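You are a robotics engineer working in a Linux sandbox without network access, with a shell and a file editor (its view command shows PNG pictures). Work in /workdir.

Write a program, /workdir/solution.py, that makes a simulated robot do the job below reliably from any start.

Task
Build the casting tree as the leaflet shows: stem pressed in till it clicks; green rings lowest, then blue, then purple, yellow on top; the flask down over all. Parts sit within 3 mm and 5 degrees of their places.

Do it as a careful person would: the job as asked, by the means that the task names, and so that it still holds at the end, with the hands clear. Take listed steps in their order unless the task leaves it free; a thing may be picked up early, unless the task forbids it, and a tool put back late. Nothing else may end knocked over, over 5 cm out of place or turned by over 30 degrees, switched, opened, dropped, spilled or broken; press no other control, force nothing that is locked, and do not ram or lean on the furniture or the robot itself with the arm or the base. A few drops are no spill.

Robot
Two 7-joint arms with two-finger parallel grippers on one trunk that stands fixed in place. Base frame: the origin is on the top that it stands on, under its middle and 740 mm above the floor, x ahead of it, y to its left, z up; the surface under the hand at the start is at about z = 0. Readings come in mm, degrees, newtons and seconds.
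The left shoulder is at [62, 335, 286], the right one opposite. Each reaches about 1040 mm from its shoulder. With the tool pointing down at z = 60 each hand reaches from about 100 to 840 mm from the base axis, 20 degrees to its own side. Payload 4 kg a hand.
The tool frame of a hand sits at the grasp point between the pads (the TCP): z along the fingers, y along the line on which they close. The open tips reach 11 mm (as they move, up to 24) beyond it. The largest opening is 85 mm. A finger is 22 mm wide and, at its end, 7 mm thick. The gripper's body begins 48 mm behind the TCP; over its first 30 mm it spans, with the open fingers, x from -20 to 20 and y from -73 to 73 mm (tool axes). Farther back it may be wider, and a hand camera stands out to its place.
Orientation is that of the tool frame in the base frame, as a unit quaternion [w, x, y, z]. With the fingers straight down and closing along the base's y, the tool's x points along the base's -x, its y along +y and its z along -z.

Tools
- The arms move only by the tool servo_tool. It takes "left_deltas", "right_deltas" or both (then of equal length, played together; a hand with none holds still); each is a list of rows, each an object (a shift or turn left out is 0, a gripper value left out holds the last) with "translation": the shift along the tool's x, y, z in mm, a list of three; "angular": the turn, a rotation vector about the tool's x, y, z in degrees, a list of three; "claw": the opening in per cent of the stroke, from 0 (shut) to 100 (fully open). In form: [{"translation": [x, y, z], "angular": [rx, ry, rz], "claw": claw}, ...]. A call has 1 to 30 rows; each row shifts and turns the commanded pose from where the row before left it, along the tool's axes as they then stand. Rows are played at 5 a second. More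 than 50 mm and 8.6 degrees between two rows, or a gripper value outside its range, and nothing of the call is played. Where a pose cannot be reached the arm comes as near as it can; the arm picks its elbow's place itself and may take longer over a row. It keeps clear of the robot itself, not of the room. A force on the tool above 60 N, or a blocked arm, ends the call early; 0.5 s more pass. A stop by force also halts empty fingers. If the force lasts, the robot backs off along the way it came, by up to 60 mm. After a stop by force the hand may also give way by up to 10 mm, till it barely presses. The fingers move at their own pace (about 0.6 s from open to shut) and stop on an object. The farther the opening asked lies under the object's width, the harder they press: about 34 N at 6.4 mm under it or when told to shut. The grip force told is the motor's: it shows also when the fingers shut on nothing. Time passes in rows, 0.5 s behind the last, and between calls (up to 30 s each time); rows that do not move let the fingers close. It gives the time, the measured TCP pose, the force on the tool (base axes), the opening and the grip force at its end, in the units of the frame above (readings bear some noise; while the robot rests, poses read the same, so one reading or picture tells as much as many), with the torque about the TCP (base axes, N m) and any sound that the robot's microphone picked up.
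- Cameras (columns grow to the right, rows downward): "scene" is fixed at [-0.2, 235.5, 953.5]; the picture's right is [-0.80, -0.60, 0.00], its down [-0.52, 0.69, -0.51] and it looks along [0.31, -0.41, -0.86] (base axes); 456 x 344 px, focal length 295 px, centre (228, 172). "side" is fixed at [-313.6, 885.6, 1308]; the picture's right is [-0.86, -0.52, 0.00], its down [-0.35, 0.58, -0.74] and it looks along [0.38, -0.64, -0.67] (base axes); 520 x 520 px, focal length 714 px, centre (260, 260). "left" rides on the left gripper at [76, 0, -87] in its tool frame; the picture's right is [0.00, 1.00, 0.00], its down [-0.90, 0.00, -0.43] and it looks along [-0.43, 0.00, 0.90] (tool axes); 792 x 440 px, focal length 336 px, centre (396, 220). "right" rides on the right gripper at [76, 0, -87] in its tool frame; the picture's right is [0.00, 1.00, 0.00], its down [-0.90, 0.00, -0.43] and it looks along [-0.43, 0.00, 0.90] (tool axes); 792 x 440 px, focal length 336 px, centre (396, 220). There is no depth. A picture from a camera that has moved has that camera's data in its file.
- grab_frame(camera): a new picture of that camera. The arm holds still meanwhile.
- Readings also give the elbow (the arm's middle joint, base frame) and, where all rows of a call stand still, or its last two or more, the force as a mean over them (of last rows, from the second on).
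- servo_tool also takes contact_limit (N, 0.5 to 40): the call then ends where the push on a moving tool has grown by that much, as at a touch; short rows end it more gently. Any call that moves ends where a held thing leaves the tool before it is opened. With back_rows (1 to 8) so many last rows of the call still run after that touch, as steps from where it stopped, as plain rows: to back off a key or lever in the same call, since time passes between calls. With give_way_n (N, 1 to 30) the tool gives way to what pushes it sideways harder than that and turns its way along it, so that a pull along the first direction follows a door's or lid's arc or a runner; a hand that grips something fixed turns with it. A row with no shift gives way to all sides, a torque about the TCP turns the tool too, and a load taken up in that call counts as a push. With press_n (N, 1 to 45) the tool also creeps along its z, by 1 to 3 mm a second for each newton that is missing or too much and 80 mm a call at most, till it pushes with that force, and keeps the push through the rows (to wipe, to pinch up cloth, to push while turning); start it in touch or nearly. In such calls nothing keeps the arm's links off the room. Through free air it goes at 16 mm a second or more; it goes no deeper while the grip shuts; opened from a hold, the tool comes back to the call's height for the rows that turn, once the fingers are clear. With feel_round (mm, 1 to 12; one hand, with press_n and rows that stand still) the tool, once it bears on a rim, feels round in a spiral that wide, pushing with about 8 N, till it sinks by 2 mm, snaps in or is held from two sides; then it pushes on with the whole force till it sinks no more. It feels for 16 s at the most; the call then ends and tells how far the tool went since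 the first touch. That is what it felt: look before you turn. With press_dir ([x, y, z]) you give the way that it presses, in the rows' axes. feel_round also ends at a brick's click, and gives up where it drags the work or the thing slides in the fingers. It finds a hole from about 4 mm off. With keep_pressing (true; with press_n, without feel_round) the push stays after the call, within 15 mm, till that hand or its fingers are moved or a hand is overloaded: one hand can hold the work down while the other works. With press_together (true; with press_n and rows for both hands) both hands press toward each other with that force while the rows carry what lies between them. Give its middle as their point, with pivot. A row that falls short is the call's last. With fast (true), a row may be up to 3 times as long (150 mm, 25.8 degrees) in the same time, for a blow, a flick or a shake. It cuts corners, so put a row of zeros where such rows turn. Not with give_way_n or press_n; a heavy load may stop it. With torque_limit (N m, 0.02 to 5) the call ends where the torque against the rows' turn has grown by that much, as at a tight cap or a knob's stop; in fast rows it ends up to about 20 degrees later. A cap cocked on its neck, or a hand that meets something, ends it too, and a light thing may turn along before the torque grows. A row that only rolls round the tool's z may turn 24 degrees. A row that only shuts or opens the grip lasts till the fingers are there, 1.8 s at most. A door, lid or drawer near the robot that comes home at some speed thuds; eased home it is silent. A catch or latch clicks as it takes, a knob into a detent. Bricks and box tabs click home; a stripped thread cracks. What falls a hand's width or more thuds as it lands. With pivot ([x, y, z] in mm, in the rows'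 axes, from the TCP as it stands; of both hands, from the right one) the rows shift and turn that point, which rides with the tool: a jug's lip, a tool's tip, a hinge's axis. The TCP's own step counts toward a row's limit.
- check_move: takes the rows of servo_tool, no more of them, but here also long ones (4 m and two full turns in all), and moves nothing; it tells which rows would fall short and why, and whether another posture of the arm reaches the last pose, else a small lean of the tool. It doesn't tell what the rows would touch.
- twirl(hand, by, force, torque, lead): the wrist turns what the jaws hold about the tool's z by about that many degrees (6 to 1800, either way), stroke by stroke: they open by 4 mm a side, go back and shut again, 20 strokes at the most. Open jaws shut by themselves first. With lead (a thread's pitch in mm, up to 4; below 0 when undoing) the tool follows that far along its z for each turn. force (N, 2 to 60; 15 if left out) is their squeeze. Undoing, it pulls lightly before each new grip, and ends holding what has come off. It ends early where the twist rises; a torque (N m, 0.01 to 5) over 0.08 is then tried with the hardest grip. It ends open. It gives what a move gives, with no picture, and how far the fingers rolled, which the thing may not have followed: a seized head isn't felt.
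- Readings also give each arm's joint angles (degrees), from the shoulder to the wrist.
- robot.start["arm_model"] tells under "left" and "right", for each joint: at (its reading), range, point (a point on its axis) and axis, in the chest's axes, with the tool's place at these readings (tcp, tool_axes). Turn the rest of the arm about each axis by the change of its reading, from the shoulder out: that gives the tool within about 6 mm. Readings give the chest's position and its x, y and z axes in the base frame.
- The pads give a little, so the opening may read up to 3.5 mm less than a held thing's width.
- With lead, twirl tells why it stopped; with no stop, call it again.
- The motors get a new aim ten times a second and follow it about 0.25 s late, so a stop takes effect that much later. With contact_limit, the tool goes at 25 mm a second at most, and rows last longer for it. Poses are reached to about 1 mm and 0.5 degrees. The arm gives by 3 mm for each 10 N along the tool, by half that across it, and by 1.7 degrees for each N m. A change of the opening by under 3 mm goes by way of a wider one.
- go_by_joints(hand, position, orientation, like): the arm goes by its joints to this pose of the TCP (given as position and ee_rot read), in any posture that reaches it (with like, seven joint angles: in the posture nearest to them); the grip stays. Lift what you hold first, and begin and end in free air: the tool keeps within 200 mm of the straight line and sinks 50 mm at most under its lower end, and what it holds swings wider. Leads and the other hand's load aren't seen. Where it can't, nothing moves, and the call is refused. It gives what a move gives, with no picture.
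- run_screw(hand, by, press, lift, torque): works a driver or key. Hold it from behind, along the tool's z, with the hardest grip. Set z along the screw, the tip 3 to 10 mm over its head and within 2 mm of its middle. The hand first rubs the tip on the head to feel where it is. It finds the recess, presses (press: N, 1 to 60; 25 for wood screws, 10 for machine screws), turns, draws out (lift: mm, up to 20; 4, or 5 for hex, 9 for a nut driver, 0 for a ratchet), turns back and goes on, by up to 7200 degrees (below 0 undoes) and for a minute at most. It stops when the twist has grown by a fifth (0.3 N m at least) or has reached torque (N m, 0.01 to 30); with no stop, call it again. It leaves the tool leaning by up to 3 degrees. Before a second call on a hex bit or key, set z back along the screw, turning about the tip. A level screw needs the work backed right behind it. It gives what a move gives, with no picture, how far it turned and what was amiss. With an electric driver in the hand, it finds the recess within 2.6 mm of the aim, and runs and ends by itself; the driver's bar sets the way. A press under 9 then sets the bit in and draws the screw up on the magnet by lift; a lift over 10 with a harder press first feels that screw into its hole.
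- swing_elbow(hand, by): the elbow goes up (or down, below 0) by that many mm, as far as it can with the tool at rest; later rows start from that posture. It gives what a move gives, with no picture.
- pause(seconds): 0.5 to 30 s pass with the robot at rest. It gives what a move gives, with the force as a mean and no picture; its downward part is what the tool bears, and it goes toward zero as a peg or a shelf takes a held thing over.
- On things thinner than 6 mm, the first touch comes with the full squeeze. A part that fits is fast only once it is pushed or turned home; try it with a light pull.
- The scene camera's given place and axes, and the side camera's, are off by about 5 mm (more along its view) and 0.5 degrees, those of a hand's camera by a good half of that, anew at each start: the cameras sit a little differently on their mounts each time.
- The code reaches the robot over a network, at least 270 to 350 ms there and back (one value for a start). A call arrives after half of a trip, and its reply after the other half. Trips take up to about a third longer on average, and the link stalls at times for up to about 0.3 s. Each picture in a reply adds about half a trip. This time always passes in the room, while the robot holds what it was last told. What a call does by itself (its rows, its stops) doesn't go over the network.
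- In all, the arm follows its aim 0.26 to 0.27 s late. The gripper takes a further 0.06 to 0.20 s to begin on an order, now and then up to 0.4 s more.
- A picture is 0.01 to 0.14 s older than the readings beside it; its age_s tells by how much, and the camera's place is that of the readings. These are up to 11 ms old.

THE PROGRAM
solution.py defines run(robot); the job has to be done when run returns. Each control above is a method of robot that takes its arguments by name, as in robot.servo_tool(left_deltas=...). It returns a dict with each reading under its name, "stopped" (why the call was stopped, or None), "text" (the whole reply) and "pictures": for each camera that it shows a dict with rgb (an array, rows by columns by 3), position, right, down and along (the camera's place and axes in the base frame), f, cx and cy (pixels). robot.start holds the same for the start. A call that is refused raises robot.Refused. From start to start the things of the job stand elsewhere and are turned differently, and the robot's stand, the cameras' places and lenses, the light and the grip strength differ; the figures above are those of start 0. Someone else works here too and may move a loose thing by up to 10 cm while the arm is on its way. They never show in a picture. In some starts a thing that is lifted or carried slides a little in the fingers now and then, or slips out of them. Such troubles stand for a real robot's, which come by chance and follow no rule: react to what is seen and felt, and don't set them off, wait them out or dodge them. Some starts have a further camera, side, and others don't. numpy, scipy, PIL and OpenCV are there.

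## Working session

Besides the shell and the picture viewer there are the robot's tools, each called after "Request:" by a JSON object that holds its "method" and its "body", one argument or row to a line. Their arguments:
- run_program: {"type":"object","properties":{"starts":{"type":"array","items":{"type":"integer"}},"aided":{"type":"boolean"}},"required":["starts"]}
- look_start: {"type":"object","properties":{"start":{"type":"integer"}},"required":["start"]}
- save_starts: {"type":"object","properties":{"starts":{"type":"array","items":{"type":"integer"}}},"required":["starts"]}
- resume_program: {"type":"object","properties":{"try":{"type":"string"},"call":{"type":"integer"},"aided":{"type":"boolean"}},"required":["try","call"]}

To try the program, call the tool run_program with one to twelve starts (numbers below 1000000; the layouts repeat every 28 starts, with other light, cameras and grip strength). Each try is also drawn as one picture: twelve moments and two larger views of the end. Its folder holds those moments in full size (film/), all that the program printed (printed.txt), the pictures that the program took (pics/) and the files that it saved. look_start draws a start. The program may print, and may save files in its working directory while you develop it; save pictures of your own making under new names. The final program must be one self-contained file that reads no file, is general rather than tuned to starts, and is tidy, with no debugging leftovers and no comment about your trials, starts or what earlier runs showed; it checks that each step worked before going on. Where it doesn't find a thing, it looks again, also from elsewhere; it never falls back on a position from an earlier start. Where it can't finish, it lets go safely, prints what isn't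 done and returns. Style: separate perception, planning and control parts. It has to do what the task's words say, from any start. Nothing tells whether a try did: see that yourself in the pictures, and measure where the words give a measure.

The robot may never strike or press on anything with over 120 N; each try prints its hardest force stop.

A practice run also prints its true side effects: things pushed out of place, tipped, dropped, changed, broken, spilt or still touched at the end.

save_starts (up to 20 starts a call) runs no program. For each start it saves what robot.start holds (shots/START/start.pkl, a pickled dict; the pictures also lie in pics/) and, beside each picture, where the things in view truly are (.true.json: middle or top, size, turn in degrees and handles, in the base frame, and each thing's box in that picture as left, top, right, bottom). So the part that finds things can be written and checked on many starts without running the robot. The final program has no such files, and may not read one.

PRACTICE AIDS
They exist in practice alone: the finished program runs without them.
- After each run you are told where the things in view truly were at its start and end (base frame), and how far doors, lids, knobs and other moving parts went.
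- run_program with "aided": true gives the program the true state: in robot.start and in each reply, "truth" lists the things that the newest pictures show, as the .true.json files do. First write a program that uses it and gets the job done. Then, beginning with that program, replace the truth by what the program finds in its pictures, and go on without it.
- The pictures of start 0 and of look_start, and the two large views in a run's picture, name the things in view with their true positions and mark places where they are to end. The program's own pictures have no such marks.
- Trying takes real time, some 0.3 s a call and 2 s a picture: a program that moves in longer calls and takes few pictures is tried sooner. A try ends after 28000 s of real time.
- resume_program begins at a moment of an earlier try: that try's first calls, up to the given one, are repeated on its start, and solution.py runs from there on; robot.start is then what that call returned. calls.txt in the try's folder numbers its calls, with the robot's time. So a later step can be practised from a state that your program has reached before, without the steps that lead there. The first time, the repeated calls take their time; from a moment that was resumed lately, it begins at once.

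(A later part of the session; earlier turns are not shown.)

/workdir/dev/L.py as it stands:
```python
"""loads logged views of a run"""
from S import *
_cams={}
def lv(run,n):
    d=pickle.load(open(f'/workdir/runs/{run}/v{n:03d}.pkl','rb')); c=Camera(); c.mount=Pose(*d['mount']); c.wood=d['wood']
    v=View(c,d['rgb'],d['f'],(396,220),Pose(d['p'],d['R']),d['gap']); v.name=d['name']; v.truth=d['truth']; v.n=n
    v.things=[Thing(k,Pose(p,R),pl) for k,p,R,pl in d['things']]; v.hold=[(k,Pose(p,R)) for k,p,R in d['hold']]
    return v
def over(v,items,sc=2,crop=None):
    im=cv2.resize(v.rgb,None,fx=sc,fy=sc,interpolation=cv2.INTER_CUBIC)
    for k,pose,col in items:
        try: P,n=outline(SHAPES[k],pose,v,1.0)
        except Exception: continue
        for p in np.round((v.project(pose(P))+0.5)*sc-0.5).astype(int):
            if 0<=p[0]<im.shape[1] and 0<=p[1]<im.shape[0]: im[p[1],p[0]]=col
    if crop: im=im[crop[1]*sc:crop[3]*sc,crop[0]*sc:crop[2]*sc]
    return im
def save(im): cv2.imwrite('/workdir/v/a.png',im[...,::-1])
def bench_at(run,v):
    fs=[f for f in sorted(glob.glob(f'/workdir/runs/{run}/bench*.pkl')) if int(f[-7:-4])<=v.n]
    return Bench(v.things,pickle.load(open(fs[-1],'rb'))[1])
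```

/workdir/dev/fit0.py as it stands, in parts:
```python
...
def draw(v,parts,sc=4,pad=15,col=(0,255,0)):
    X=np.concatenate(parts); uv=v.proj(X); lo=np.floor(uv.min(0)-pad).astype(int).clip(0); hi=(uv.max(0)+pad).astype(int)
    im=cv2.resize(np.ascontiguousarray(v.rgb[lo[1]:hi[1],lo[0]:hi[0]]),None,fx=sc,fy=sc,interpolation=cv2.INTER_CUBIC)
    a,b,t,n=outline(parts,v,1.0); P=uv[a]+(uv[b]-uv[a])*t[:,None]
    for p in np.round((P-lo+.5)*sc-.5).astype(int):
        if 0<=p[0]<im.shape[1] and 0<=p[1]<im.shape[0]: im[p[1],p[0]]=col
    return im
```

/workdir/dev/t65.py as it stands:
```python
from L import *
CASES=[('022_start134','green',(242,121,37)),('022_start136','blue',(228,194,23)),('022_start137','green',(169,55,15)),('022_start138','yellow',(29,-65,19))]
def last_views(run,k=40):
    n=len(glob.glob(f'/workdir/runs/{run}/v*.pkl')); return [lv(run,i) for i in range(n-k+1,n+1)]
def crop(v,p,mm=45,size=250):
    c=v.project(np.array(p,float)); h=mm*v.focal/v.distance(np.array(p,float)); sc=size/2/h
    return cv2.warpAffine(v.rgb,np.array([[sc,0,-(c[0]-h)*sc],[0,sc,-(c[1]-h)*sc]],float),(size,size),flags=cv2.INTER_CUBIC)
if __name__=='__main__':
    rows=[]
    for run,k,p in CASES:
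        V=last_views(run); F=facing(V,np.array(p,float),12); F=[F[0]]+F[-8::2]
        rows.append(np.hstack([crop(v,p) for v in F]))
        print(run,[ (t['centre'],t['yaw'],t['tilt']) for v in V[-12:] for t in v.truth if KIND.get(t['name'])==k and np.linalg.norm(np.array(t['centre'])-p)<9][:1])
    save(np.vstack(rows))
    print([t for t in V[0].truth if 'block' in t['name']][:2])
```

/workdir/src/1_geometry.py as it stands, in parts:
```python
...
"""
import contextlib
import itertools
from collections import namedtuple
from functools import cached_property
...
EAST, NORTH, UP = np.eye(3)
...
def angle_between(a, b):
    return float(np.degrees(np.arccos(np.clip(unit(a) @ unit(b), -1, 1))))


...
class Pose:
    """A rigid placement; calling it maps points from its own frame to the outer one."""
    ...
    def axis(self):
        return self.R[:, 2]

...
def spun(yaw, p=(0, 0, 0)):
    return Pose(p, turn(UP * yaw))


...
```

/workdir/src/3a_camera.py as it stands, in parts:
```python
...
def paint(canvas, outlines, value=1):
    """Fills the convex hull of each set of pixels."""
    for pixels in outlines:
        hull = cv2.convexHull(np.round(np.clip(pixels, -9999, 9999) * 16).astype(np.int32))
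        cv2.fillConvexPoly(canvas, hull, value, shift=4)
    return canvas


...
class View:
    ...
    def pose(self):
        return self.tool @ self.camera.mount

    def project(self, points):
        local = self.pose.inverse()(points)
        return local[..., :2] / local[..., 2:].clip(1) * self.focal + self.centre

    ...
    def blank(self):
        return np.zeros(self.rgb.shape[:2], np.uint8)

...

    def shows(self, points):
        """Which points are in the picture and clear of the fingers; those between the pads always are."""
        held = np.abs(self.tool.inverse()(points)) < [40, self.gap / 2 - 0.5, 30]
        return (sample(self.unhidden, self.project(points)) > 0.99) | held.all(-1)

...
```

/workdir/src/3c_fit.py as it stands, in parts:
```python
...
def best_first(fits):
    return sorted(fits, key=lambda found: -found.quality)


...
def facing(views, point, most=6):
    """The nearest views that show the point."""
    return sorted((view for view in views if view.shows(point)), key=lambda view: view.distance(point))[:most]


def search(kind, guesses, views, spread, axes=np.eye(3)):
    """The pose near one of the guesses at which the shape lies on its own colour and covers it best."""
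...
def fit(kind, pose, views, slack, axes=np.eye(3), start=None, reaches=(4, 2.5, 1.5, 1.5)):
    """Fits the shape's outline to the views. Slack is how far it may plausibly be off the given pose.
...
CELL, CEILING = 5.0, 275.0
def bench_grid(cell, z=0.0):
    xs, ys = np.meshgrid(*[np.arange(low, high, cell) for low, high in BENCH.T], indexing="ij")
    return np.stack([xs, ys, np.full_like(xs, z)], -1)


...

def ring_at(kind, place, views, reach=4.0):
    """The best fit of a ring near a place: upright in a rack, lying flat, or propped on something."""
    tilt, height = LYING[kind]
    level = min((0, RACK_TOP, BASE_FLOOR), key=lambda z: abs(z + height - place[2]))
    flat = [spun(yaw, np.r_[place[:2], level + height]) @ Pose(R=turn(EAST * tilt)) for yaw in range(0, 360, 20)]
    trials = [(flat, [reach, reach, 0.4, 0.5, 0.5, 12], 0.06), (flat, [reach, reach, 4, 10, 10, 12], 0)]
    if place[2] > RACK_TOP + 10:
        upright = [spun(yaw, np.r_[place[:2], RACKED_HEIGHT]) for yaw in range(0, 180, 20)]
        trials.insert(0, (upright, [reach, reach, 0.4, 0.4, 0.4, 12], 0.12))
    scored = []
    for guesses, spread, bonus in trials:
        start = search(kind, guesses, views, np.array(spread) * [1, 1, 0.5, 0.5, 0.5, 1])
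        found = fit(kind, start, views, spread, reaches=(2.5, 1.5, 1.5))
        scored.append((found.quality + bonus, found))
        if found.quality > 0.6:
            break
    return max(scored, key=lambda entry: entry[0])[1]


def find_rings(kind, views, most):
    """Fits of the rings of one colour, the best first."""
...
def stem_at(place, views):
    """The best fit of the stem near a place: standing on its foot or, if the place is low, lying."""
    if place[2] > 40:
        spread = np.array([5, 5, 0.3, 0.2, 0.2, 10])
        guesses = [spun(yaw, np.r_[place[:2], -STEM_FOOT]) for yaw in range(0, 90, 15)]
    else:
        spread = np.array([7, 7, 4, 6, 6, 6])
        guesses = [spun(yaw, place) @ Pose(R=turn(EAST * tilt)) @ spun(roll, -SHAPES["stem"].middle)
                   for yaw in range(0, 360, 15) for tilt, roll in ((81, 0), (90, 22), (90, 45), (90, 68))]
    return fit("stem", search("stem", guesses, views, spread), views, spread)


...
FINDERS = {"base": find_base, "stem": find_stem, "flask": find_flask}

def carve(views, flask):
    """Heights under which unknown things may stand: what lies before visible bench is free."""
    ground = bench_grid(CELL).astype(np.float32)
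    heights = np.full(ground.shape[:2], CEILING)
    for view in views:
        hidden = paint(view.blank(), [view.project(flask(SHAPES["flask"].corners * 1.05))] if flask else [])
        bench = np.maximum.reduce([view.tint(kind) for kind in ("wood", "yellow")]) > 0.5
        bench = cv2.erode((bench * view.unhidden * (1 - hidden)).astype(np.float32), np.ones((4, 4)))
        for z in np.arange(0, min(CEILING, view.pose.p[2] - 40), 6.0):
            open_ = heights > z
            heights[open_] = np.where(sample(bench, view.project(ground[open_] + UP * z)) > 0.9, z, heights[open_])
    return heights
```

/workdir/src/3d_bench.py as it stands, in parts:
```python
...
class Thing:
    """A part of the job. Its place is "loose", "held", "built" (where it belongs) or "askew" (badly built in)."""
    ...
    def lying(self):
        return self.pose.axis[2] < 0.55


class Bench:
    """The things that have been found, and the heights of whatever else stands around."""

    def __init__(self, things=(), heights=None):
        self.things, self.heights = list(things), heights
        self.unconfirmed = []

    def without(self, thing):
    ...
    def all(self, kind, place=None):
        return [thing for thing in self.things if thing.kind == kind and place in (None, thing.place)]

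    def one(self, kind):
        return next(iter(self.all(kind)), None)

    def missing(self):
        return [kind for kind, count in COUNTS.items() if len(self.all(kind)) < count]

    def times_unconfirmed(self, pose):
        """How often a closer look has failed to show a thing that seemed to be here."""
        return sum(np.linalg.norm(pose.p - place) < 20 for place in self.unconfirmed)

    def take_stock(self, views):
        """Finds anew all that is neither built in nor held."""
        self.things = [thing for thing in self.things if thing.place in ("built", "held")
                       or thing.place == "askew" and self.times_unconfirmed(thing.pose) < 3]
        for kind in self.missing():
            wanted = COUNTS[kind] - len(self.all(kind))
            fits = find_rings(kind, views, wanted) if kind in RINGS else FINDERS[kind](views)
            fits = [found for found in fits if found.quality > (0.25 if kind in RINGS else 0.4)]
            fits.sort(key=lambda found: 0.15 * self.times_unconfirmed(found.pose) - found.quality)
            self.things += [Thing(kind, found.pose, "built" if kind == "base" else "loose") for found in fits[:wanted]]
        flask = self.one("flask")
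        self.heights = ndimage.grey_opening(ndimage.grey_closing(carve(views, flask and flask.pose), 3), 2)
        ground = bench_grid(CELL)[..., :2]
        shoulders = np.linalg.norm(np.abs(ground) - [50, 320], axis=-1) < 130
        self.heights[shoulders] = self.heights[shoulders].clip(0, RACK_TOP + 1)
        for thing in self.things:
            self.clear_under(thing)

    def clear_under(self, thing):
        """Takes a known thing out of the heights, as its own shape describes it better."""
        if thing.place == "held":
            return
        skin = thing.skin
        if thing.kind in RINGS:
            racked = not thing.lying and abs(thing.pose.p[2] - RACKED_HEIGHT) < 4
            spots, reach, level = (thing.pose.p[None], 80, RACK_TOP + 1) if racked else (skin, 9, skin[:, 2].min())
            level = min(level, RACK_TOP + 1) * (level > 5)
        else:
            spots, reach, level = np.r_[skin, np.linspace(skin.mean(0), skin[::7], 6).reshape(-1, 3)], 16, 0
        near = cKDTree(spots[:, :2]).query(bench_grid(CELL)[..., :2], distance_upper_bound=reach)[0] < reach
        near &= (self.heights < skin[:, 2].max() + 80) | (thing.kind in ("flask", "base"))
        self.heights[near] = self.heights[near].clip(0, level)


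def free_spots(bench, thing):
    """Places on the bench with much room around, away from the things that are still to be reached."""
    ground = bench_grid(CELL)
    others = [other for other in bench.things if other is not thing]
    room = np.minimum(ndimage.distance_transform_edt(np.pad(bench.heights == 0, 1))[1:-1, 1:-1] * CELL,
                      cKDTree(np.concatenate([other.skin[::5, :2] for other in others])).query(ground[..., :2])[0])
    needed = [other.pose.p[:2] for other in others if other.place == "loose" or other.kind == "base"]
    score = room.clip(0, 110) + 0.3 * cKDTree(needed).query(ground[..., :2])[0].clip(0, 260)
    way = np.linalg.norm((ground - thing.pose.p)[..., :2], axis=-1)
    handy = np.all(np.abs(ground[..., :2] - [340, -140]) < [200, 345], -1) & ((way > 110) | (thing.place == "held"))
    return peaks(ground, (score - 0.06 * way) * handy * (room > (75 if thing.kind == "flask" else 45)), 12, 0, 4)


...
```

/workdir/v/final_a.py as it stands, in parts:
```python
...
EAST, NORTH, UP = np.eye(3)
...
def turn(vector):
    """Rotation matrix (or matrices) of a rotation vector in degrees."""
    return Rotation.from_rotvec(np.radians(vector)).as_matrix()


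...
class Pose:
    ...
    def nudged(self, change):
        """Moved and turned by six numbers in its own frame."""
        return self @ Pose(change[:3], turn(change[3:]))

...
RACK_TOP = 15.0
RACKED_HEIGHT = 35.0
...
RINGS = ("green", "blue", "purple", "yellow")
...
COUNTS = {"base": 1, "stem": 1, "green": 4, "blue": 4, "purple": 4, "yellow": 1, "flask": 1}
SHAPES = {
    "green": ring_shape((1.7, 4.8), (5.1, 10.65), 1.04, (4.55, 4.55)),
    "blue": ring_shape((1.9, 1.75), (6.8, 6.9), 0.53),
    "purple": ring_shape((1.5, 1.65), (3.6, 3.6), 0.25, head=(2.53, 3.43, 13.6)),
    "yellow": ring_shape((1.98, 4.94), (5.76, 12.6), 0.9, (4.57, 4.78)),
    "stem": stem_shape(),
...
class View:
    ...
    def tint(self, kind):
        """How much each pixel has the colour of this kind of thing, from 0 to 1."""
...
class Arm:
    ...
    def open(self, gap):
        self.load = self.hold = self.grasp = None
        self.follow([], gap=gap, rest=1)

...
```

View /workdir/v/a.png

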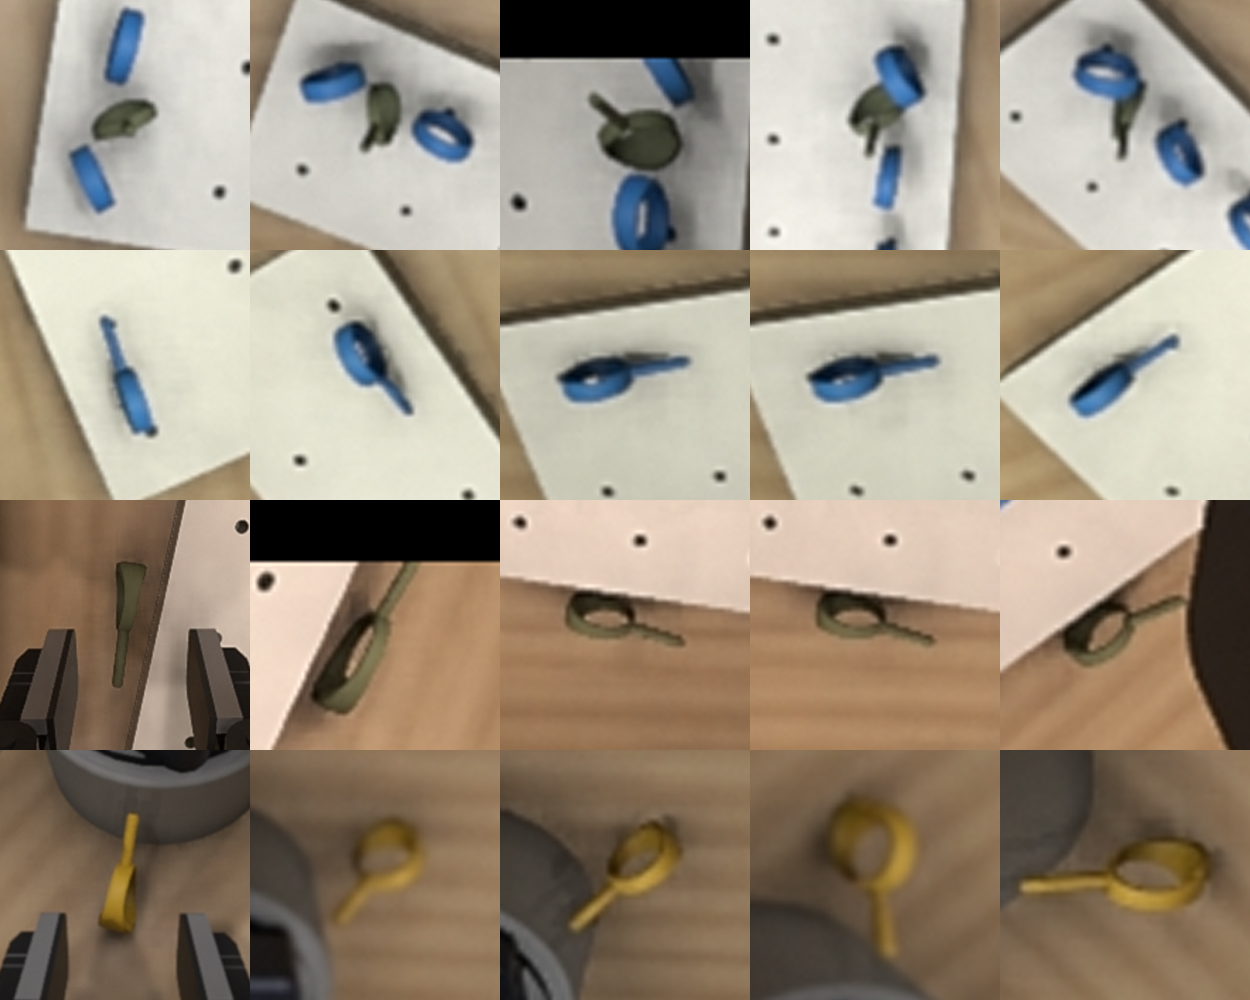

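```bash
cd /workdir; cp -r src v/src_a; python3 - <<'E'
def sub(p, *pairs):
    p='src/'+p; s=open(p).read()
    for a,b in pairs:
        assert s.count(a)==1,(p,a,s.count(a))
        s=s.replace(a,b)
    open(p,'w').write(s)
sub('1_geometry.py',('import contextlib\n','import contextlib\nimport copy\n'))
sub('3a_camera.py',('''    def shows(self, points):
''','''    def masked(self, points):
        """The same picture, less what the convex hull of these points hides."""
        view = copy.copy(self)
        view.unhidden = self.unhidden * (1 - paint(self.blank(), [self.project(points)]))
        return view

    def shows(self, points):
'''))
sub('3c_fit.py',
('''def ring_at(kind, place, views, reach=4.0):
    """The best fit of a ring near a place: upright in a rack, lying flat, or propped on something."""
''','''def tumbled(kind, place, views, reach):
    """The best fit of a thing that has its middle near a place and is turned in any way."""
    spread, fits = np.array([reach, reach, reach, 12, 12, 12]), []
    for turns in np.split(Rotation.random(240, 0).as_matrix(), 3):
        start = search(kind, [Pose(place - R @ SHAPES[kind].middle, R) for R in turns], views, spread)
        fits.append(fit(kind, start, views, spread))
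        if fits[-1].quality > 0.6:
            break
    return best_first(fits)[0]


def ring_at(kind, place, views, reach=4.0):
    """The best fit of a ring near a place: upright in a rack, lying flat, or as it has come to rest after a fall."""
'''),
('''    trials = [(flat, [reach, reach, 0.4, 0.5, 0.5, 12], 0.06), (flat, [reach, reach, 4, 10, 10, 12], 0)]
    if place[2] > RACK_TOP + 10:
        upright = [spun(yaw, np.r_[place[:2], RACKED_HEIGHT]) for yaw in range(0, 180, 20)]
        trials.insert(0, (upright, [reach, reach, 0.4, 0.4, 0.4, 12], 0.12))
    scored = []
    for guesses, spread, bonus in trials:
        start = search(kind, guesses, views, np.array(spread) * [1, 1, 0.5, 0.5, 0.5, 1])
        found = fit(kind, start, views, spread, reaches=(2.5, 1.5, 1.5))
        scored.append((found.quality + bonus, found))
        if found.quality > 0.6:
            break
    return max(scored, key=lambda entry: entry[0])[1]
''','''    upright = [spun(yaw, np.r_[place[:2], RACKED_HEIGHT]) for yaw in range(0, 180, 20)]
    spread, scored = np.array([reach, reach, 0.4, 0.45, 0.45, 12]), []
    for guesses, bonus in [(upright, 0.12)] * int(place[2] > RACK_TOP + 10) + [(flat, 0.06)]:
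        start = search(kind, guesses, views, spread * [1, 1, 0.5, 0.5, 0.5, 1])
        found = fit(kind, start, views, spread, reaches=(2.5, 1.5, 1.5))
        if found.quality > 0.6:
            return found
        scored.append((found.quality + bonus, found))
    found = tumbled(kind, place, views, reach)
    above_bench = found.pose(SHAPES[kind].skin)[:, 2].min() > -5
    return max(scored + [(found.quality * above_bench, found)], key=lambda entry: entry[0])[1]
'''),
('''    """The best fit of the stem near a place: standing on its foot or, if the place is low, lying."""
''','''    """The best fit of the stem near a place: standing on its foot, lying if the place is low, or propped."""
'''),
('''    return fit("stem", search("stem", guesses, views, spread), views, spread)
''','''    found = fit("stem", search("stem", guesses, views, spread), views, spread)
    return found if found.quality > 0.55 else best_first([found, tumbled("stem", place, views, 12)])[0]
'''),
('def carve(views, flask):','def carve(views):'),
('''        hidden = paint(view.blank(), [view.project(flask(SHAPES["flask"].corners * 1.05))] if flask else [])
''',''),
('(bench * view.unhidden * (1 - hidden)).astype','(bench * view.unhidden).astype'))
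s=open('src/3d_bench.py').read()
a=s.index('    def take_stock'); b=s.index('def free_spots')
s=s[:a]+'''    def take_stock(self, views):
        """Finds anew all that is neither built in nor held."""
        before = self.things
        self.things = [thing for thing in before if thing.place in ("built", "held")
                       or thing.place == "askew" and self.times_unconfirmed(thing.pose) < 3]
        for kind in sorted(COUNTS, key=lambda kind: kind != "flask"):
            if kind in self.missing():
                self.find(kind, views, [thing.pose.p for thing in before if thing.kind == kind])
            if kind == "flask" and self.one(kind):
                views = [view.masked(self.one(kind).pose(SHAPES[kind].corners * 1.05)) for view in views]
        self.map_heights(views)

    def find(self, kind, views, last_seen):
        """Adds the likeliest fits: things mostly stay where they were, unless a close look has shown otherwise."""
        def likelihood(found):
            stayed = any(np.linalg.norm(found.pose.p - place) < 6 for place in last_seen)
            return found.quality + 0.1 * stayed - 0.25 * self.times_unconfirmed(found.pose)

        wanted = COUNTS[kind] - len(self.all(kind))
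        fits = find_rings(kind, views, wanted) if kind in RINGS else FINDERS[kind](views)
        fits = sorted((found for found in fits if found.quality > (0.25 if kind in RINGS else 0.4)), key=likelihood)
        self.things += [Thing(kind, found.pose, "built" if kind == "base" else "loose") for found in fits[-wanted:]]

    def map_heights(self, views):
        """Maps what stands around, but for the known things and the racks, whose shapes and heights tell more."""
        self.heights = ndimage.grey_opening(ndimage.grey_closing(carve(views), 3), 2)
        self.lower([[50, 320], [50, -320]], 130, RACK_TOP + 1)
        self.racks += [thing.pose.p for thing in self.things if thing.racked]
        if self.racks:
            self.lower(self.racks, 80, RACK_TOP + 1, RACKED_HEIGHT + 95)
        for thing in self.things:
            skin = thing.skin
            lowest, highest = skin[:, 2].min(), skin[:, 2].max()
            if thing.kind not in RINGS:
                inside = np.linspace(skin.mean(0), skin[::7], 6).reshape(-1, 3)
                self.lower(np.r_[skin, inside], 16, 0, highest + 80 if thing.kind == "stem" else np.inf)
            elif not thing.racked:
                self.lower(skin, 9, min(lowest, RACK_TOP + 1) * (lowest > 5), highest + 80)

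    def lower(self, spots, reach, level, tallest=np.inf):
        """Takes the heights around the spots down to a level, unless they tell of something tall."""
        spots = cKDTree(np.asarray(spots)[:, :2])
        near = (spots.query(bench_grid(CELL)[..., :2], distance_upper_bound=reach)[0] < reach) & (self.heights < tallest)
        self.heights[near] = self.heights[near].clip(0, level)


'''+s[b:]
open('src/3d_bench.py','w').write(s)
sub('3d_bench.py',('''        return self.pose.axis[2] < 0.55
''','''        return self.pose.axis[2] < 0.55

    @property
    def racked(self):
        return self.kind in RINGS and self.pose.axis[2] > 0.95 and abs(self.pose.p[2] - RACKED_HEIGHT) < 4
'''),
('        self.unconfirmed = []\n','        self.unconfirmed, self.racks = [], []\n'),
('''        spots = cKDTree(np.asarray(spots)[:, :2])
        near = (spots.query(bench_grid(CELL)[..., :2], distance_upper_bound=reach)[0] < reach) & (self.heights < tallest)
''','''        away = cKDTree(np.asarray(spots)[:, :2]).query(bench_grid(CELL)[..., :2], distance_upper_bound=reach)[0]
        near = (away < reach) & (self.heights < tallest)
'''))
E
cd dev; export OMP_NUM_THREADS=1 OPENBLAS_NUM_THREADS=1; cat > t66.py <<'E'
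from t65 import *
rows=[]
for run,k,p in CASES:
    n=int(sorted(glob.glob(f'/workdir/runs/{run}/bench*.pkl'))[-1][-7:-4]); 
    if run.endswith('134'): n-=24
    V=[lv(run,i) for i in range(n-11,n+1)]; t0=time.time()
    F=find_rings(k,V,1); print(run,round(time.time()-t0),[(f.pose.p.round().tolist(),round(f.quality,2)) for f in F],'tilt',angle_between(F[0].pose.axis,UP))
    f=min(F,key=lambda f:np.linalg.norm(f.pose.p-p))
    rows.append(np.hstack([draw(v,SHAPES[k],f.pose,size=250) for v in facing(V,f.pose.p,5)]))
save(np.vstack(rows))
E
python3 t66.py
```

```text
022_start134 5 [([242.0, 120.0, 26.0], 0.5), ([352.0, -589.0, 24.0], 0.24), ([359.0, -80.0, 35.0], 0.11), ([362.0, -133.0, 35.0], 0.11)] tilt 123.80756436358658
022_start136 4 [([228.0, 203.0, 24.0], 0.7), ([535.0, -101.0, 36.0], 0.16), ([285.0, -544.0, 35.0], 0.08), ([363.0, -561.0, 19.0], 0.02)] tilt 172.23208453636983
022_start137 5 [([172.0, 64.0, 11.0], 0.48), ([314.0, -74.0, 36.0], 0.1), ([299.0, -39.0, 35.0], 0.07), ([368.0, -537.0, 35.0], 0.05)] tilt 130.43599408015496
022_start138 2 [([30.0, -70.0, 13.0], 0.69), ([482.0, 420.0, 6.0], 0.32), ([544.0, -87.0, 35.0], 0.11)] tilt 137.89051048110764
```

View /workdir/v/a.png

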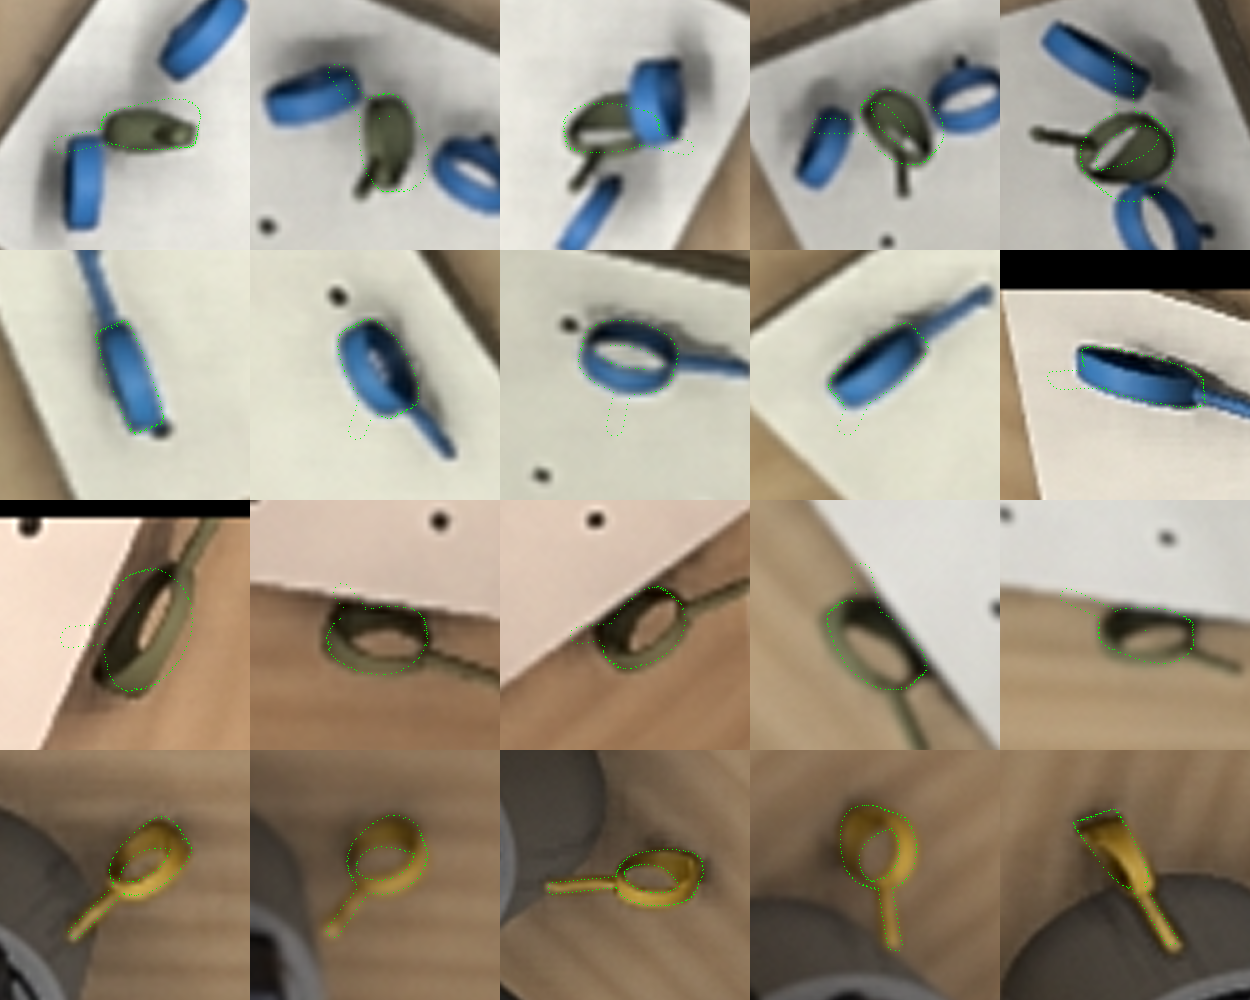

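```bash
cd /workdir; cat > dev/sub.py <<'E'
def sub(p, *pairs):
    p='/workdir/src/'+p; s=open(p).read()
    for a,b in pairs:
        assert s.count(a)==1,(p,a,s.count(a))
        s=s.replace(a,b)
    open(p,'w').write(s)
def between(p,a,b,new):
    p='/workdir/src/'+p; s=open(p).read(); i=s.index(a); j=s.index(b,i) if b else len(s)
    open(p,'w').write(s[:i]+new+s[j:])
E
cd dev; python3 - <<'E'
from sub import *
between('3c_fit.py','def tumbled','def ring_at','''def tumbled(kind, place, views, reach):
    """The best fit of a thing that has its middle near a place and is turned in any way.

    A ring's band outweighs its peg, so each search is followed by one that spins the band to find the peg.
    """
    spread, fits = np.array([reach, reach, reach, 12, 12, 12]), []
    for turns in np.split(Rotation.random(240, 0).as_matrix(), 3):
        start = search(kind, [Pose(place - R @ SHAPES[kind].middle, R) for R in turns], views, spread)
        if kind in RINGS:
            start = fit(kind, start, views, spread).pose
            start = search(kind, [start.nudged([0, 0, 0, 0, a, 0]) for a in range(0, 360, 8)], views, spread / 4)
        fits.append(fit(kind, start, views, spread))
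        if fits[-1].quality > 0.7:
            break
    return best_first(fits)[0]


''')
E
export OMP_NUM_THREADS=1 OPENBLAS_NUM_THREADS=1; python3 t66.py
```

```text
022_start134 8 [([241.0, 121.0, 25.0], 0.5), ([359.0, -80.0, 35.0], 0.11), ([362.0, -133.0, 35.0], 0.11), ([358.0, -584.0, 34.0], 0.08)] tilt 33.6209920480105
022_start136 5 [([228.0, 203.0, 24.0], 0.79), ([535.0, -101.0, 36.0], 0.16), ([285.0, -544.0, 35.0], 0.08), ([363.0, -561.0, 19.0], 0.02)] tilt 68.53666775419347
022_start137 6 [([171.0, 64.0, 10.0], 0.48), ([323.0, -72.0, 83.0], 0.24), ([372.0, -560.0, 21.0], 0.22), ([299.0, -39.0, 35.0], 0.07)] tilt 130.75562632840905
022_start138 4 [([30.0, -70.0, 13.0], 0.7), ([482.0, 420.0, 6.0], 0.32), ([544.0, -87.0, 35.0], 0.11)] tilt 137.63657821933467
```

View /workdir/v/a.png

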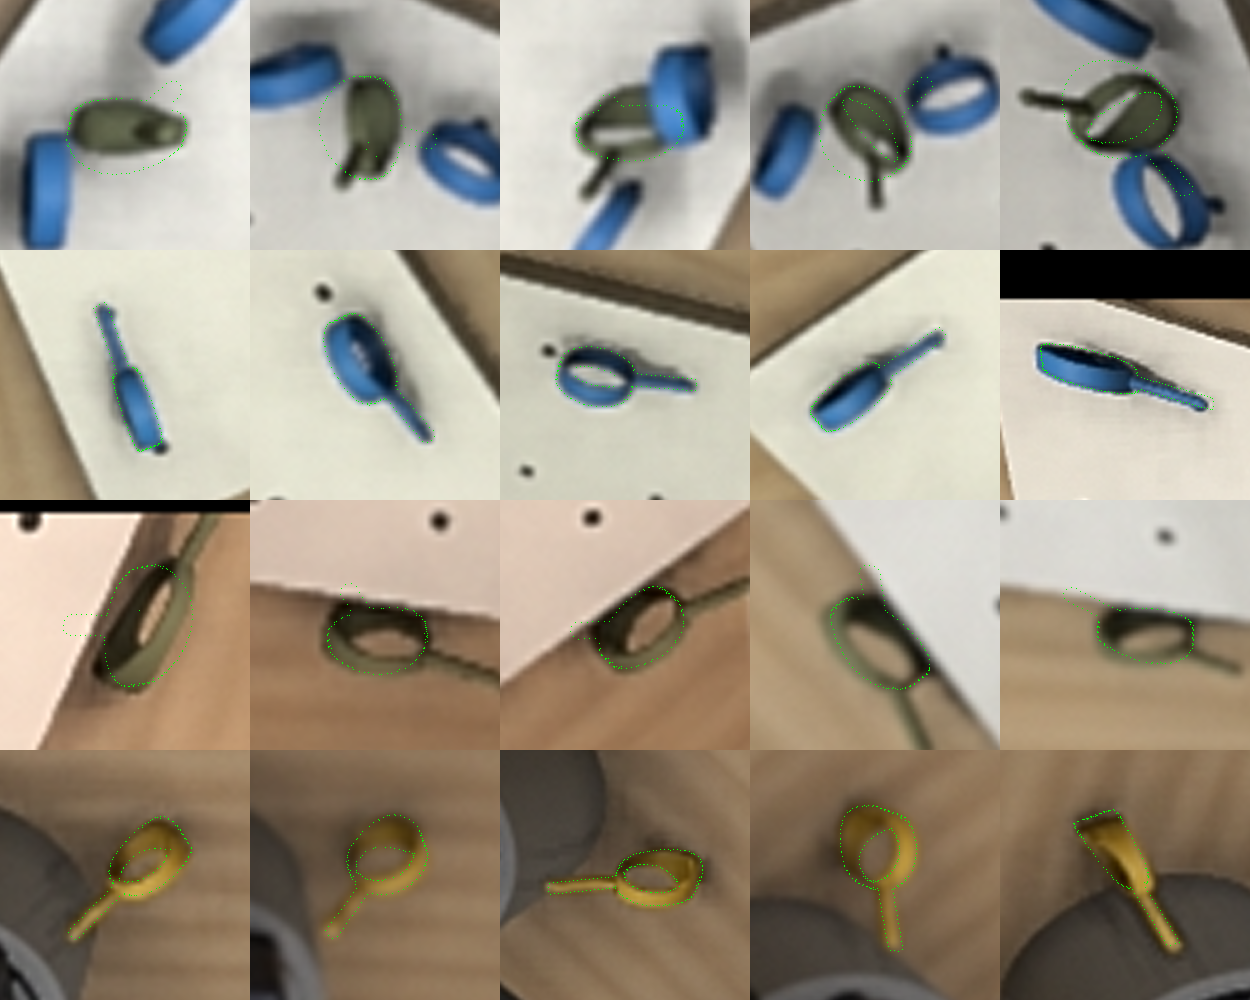

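```bash
cd /workdir/dev; export OMP_NUM_THREADS=1 OPENBLAS_NUM_THREADS=1; cat > t67.py <<'E'
from t65 import *
rows=[]
for run,k,p in CASES[0:3:2]:
    n=int(sorted(glob.glob(f'/workdir/runs/{run}/bench*.pkl'))[-1][-7:-4]); 
    if run.endswith('134'): n-=24
    V=[lv(run,i) for i in range(n-11,n+1)]; place=np.array({'4':[241,121,25.],'7':[171,64,10.]}[run[-1]]); F=facing(V,place)
    G=[spun(y,place)@Pose(R=turn(NORTH*a)) for y in range(0,180,15) for a in range(0,360,20)]
    t0=time.time(); sp=np.array([3,3,3,5,5,5]); s=search(k,G,F,sp); f=fit(k,s,F,sp*2); print(f.pose.p,f.pose.axis,f.quality,time.time()-t0)
    rows.append(np.hstack([draw(v,SHAPES[k],f.pose,size=200) for v in F]))
    T=[]
    for v in F:
        w=copy.copy(v); w.rgb=np.repeat((v.tint(k)*255).astype(np.uint8)[...,None],3,2); T.append(draw(w,SHAPES[k],f.pose,size=200,col=(255,0,0)))
    rows.append(np.hstack(T))
save(np.vstack(rows))
E
python3 t67.py
```

```text
[241.63 120.91  27.4 ] [-0.05 -0.   -1.  ] 0.8845360824742268 0.7073826789855957
[169.54  65.01   7.15] [ 0.22 -0.41  0.89] 0.5 0.6291699409484863
```

View /workdir/v/a.png

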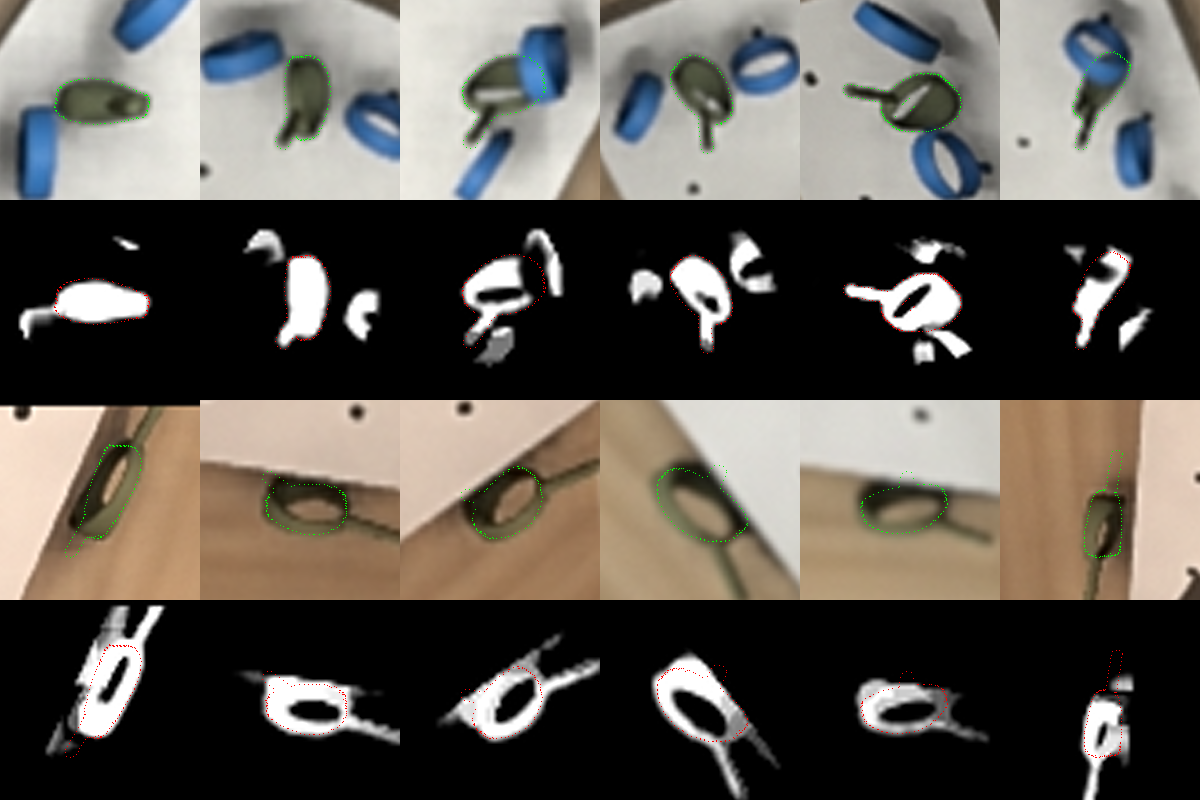

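```bash
cd /workdir/dev; python3 - <<'E'
from sub import *
between('3c_fit.py','def tumbled','def ring_at','''def tumbled(kind, place, views, reach):
    """The best fit of a thing that has its middle near a place and is turned in any way.

    The bulk of a thing misleads the search, so where that has been found, each way of its axis gets its own try.
    """
    def attempt(turns, middle, spread):
        start = search(kind, [Pose(middle - R @ shape.middle, R) for R in turns], views, spread)
        found = fit(kind, start, views, spread)
        return found._replace(quality=found.quality * (found.pose(shape.skin)[:, 2].min() > -6))

    shape = SHAPES[kind]
    ways = [[turn(UP * yaw) @ turn(EAST * tilt) @ turn(UP * roll) for roll in range(0, 180, 20)]
            for tilt, step in ((90, 40), (125, 45), (60, 60), (160, 120)) for yaw in range(0, 360, step)]
    start = search(kind, [Pose(place, R) for way in ways for R in way], views, np.repeat([reach, 12], 3))
    bulk = fit(kind, start, views, np.repeat([reach, 12], 3))
    fits = [bulk._replace(quality=0.0)]
    for way in sorted(ways, key=lambda way: -way[0][:, 2] @ bulk.pose.axis) if bulk.quality > 0.22 else ():
        fits.append(attempt(way, bulk.pose(shape.middle), np.repeat([reach / 2, 10], 3)))
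        if fits[-1].quality > 0.78:
            break
    return best_first(fits)[0]


''')
sub('3c_fit.py',('''    found = tumbled(kind, place, views, reach)
    above_bench = found.pose(SHAPES[kind].skin)[:, 2].min() > -5
    return max(scored + [(found.quality * above_bench, found)], key=lambda entry: entry[0])[1]
''','''    found = tumbled(kind, place, views, reach)
    return max(scored + [(found.quality, found)], key=lambda entry: entry[0])[1]
'''))
E
export OMP_NUM_THREADS=1 OPENBLAS_NUM_THREADS=1; python3 t66.py
```

```text
022_start134 6 [([242.0, 121.0, 27.0], np.float64(0.9)), ([359.0, -80.0, 35.0], 0.11), ([362.0, -133.0, 35.0], 0.11), ([358.0, -584.0, 34.0], 0.08)] tilt 177.38633017207854
022_start136 11 [([228.0, 203.0, 25.0], np.float64(0.78)), ([533.0, -101.0, 42.0], np.float64(0.28)), ([285.0, -544.0, 35.0], 0.08), ([363.0, -561.0, 19.0], 0.02)] tilt 65.22843861857686
022_start137 7 [([169.0, 63.0, 10.0], np.float64(0.79)), ([314.0, -74.0, 36.0], 0.1), ([299.0, -39.0, 35.0], 0.07), ([368.0, -537.0, 35.0], 0.05)] tilt 111.85203189909707
022_start138 8 [([30.0, -70.0, 13.0], np.float64(0.71)), ([482.0, 420.0, 6.0], 0.32), ([544.0, -87.0, 35.0], 0.11)] tilt 137.03001861831936
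```

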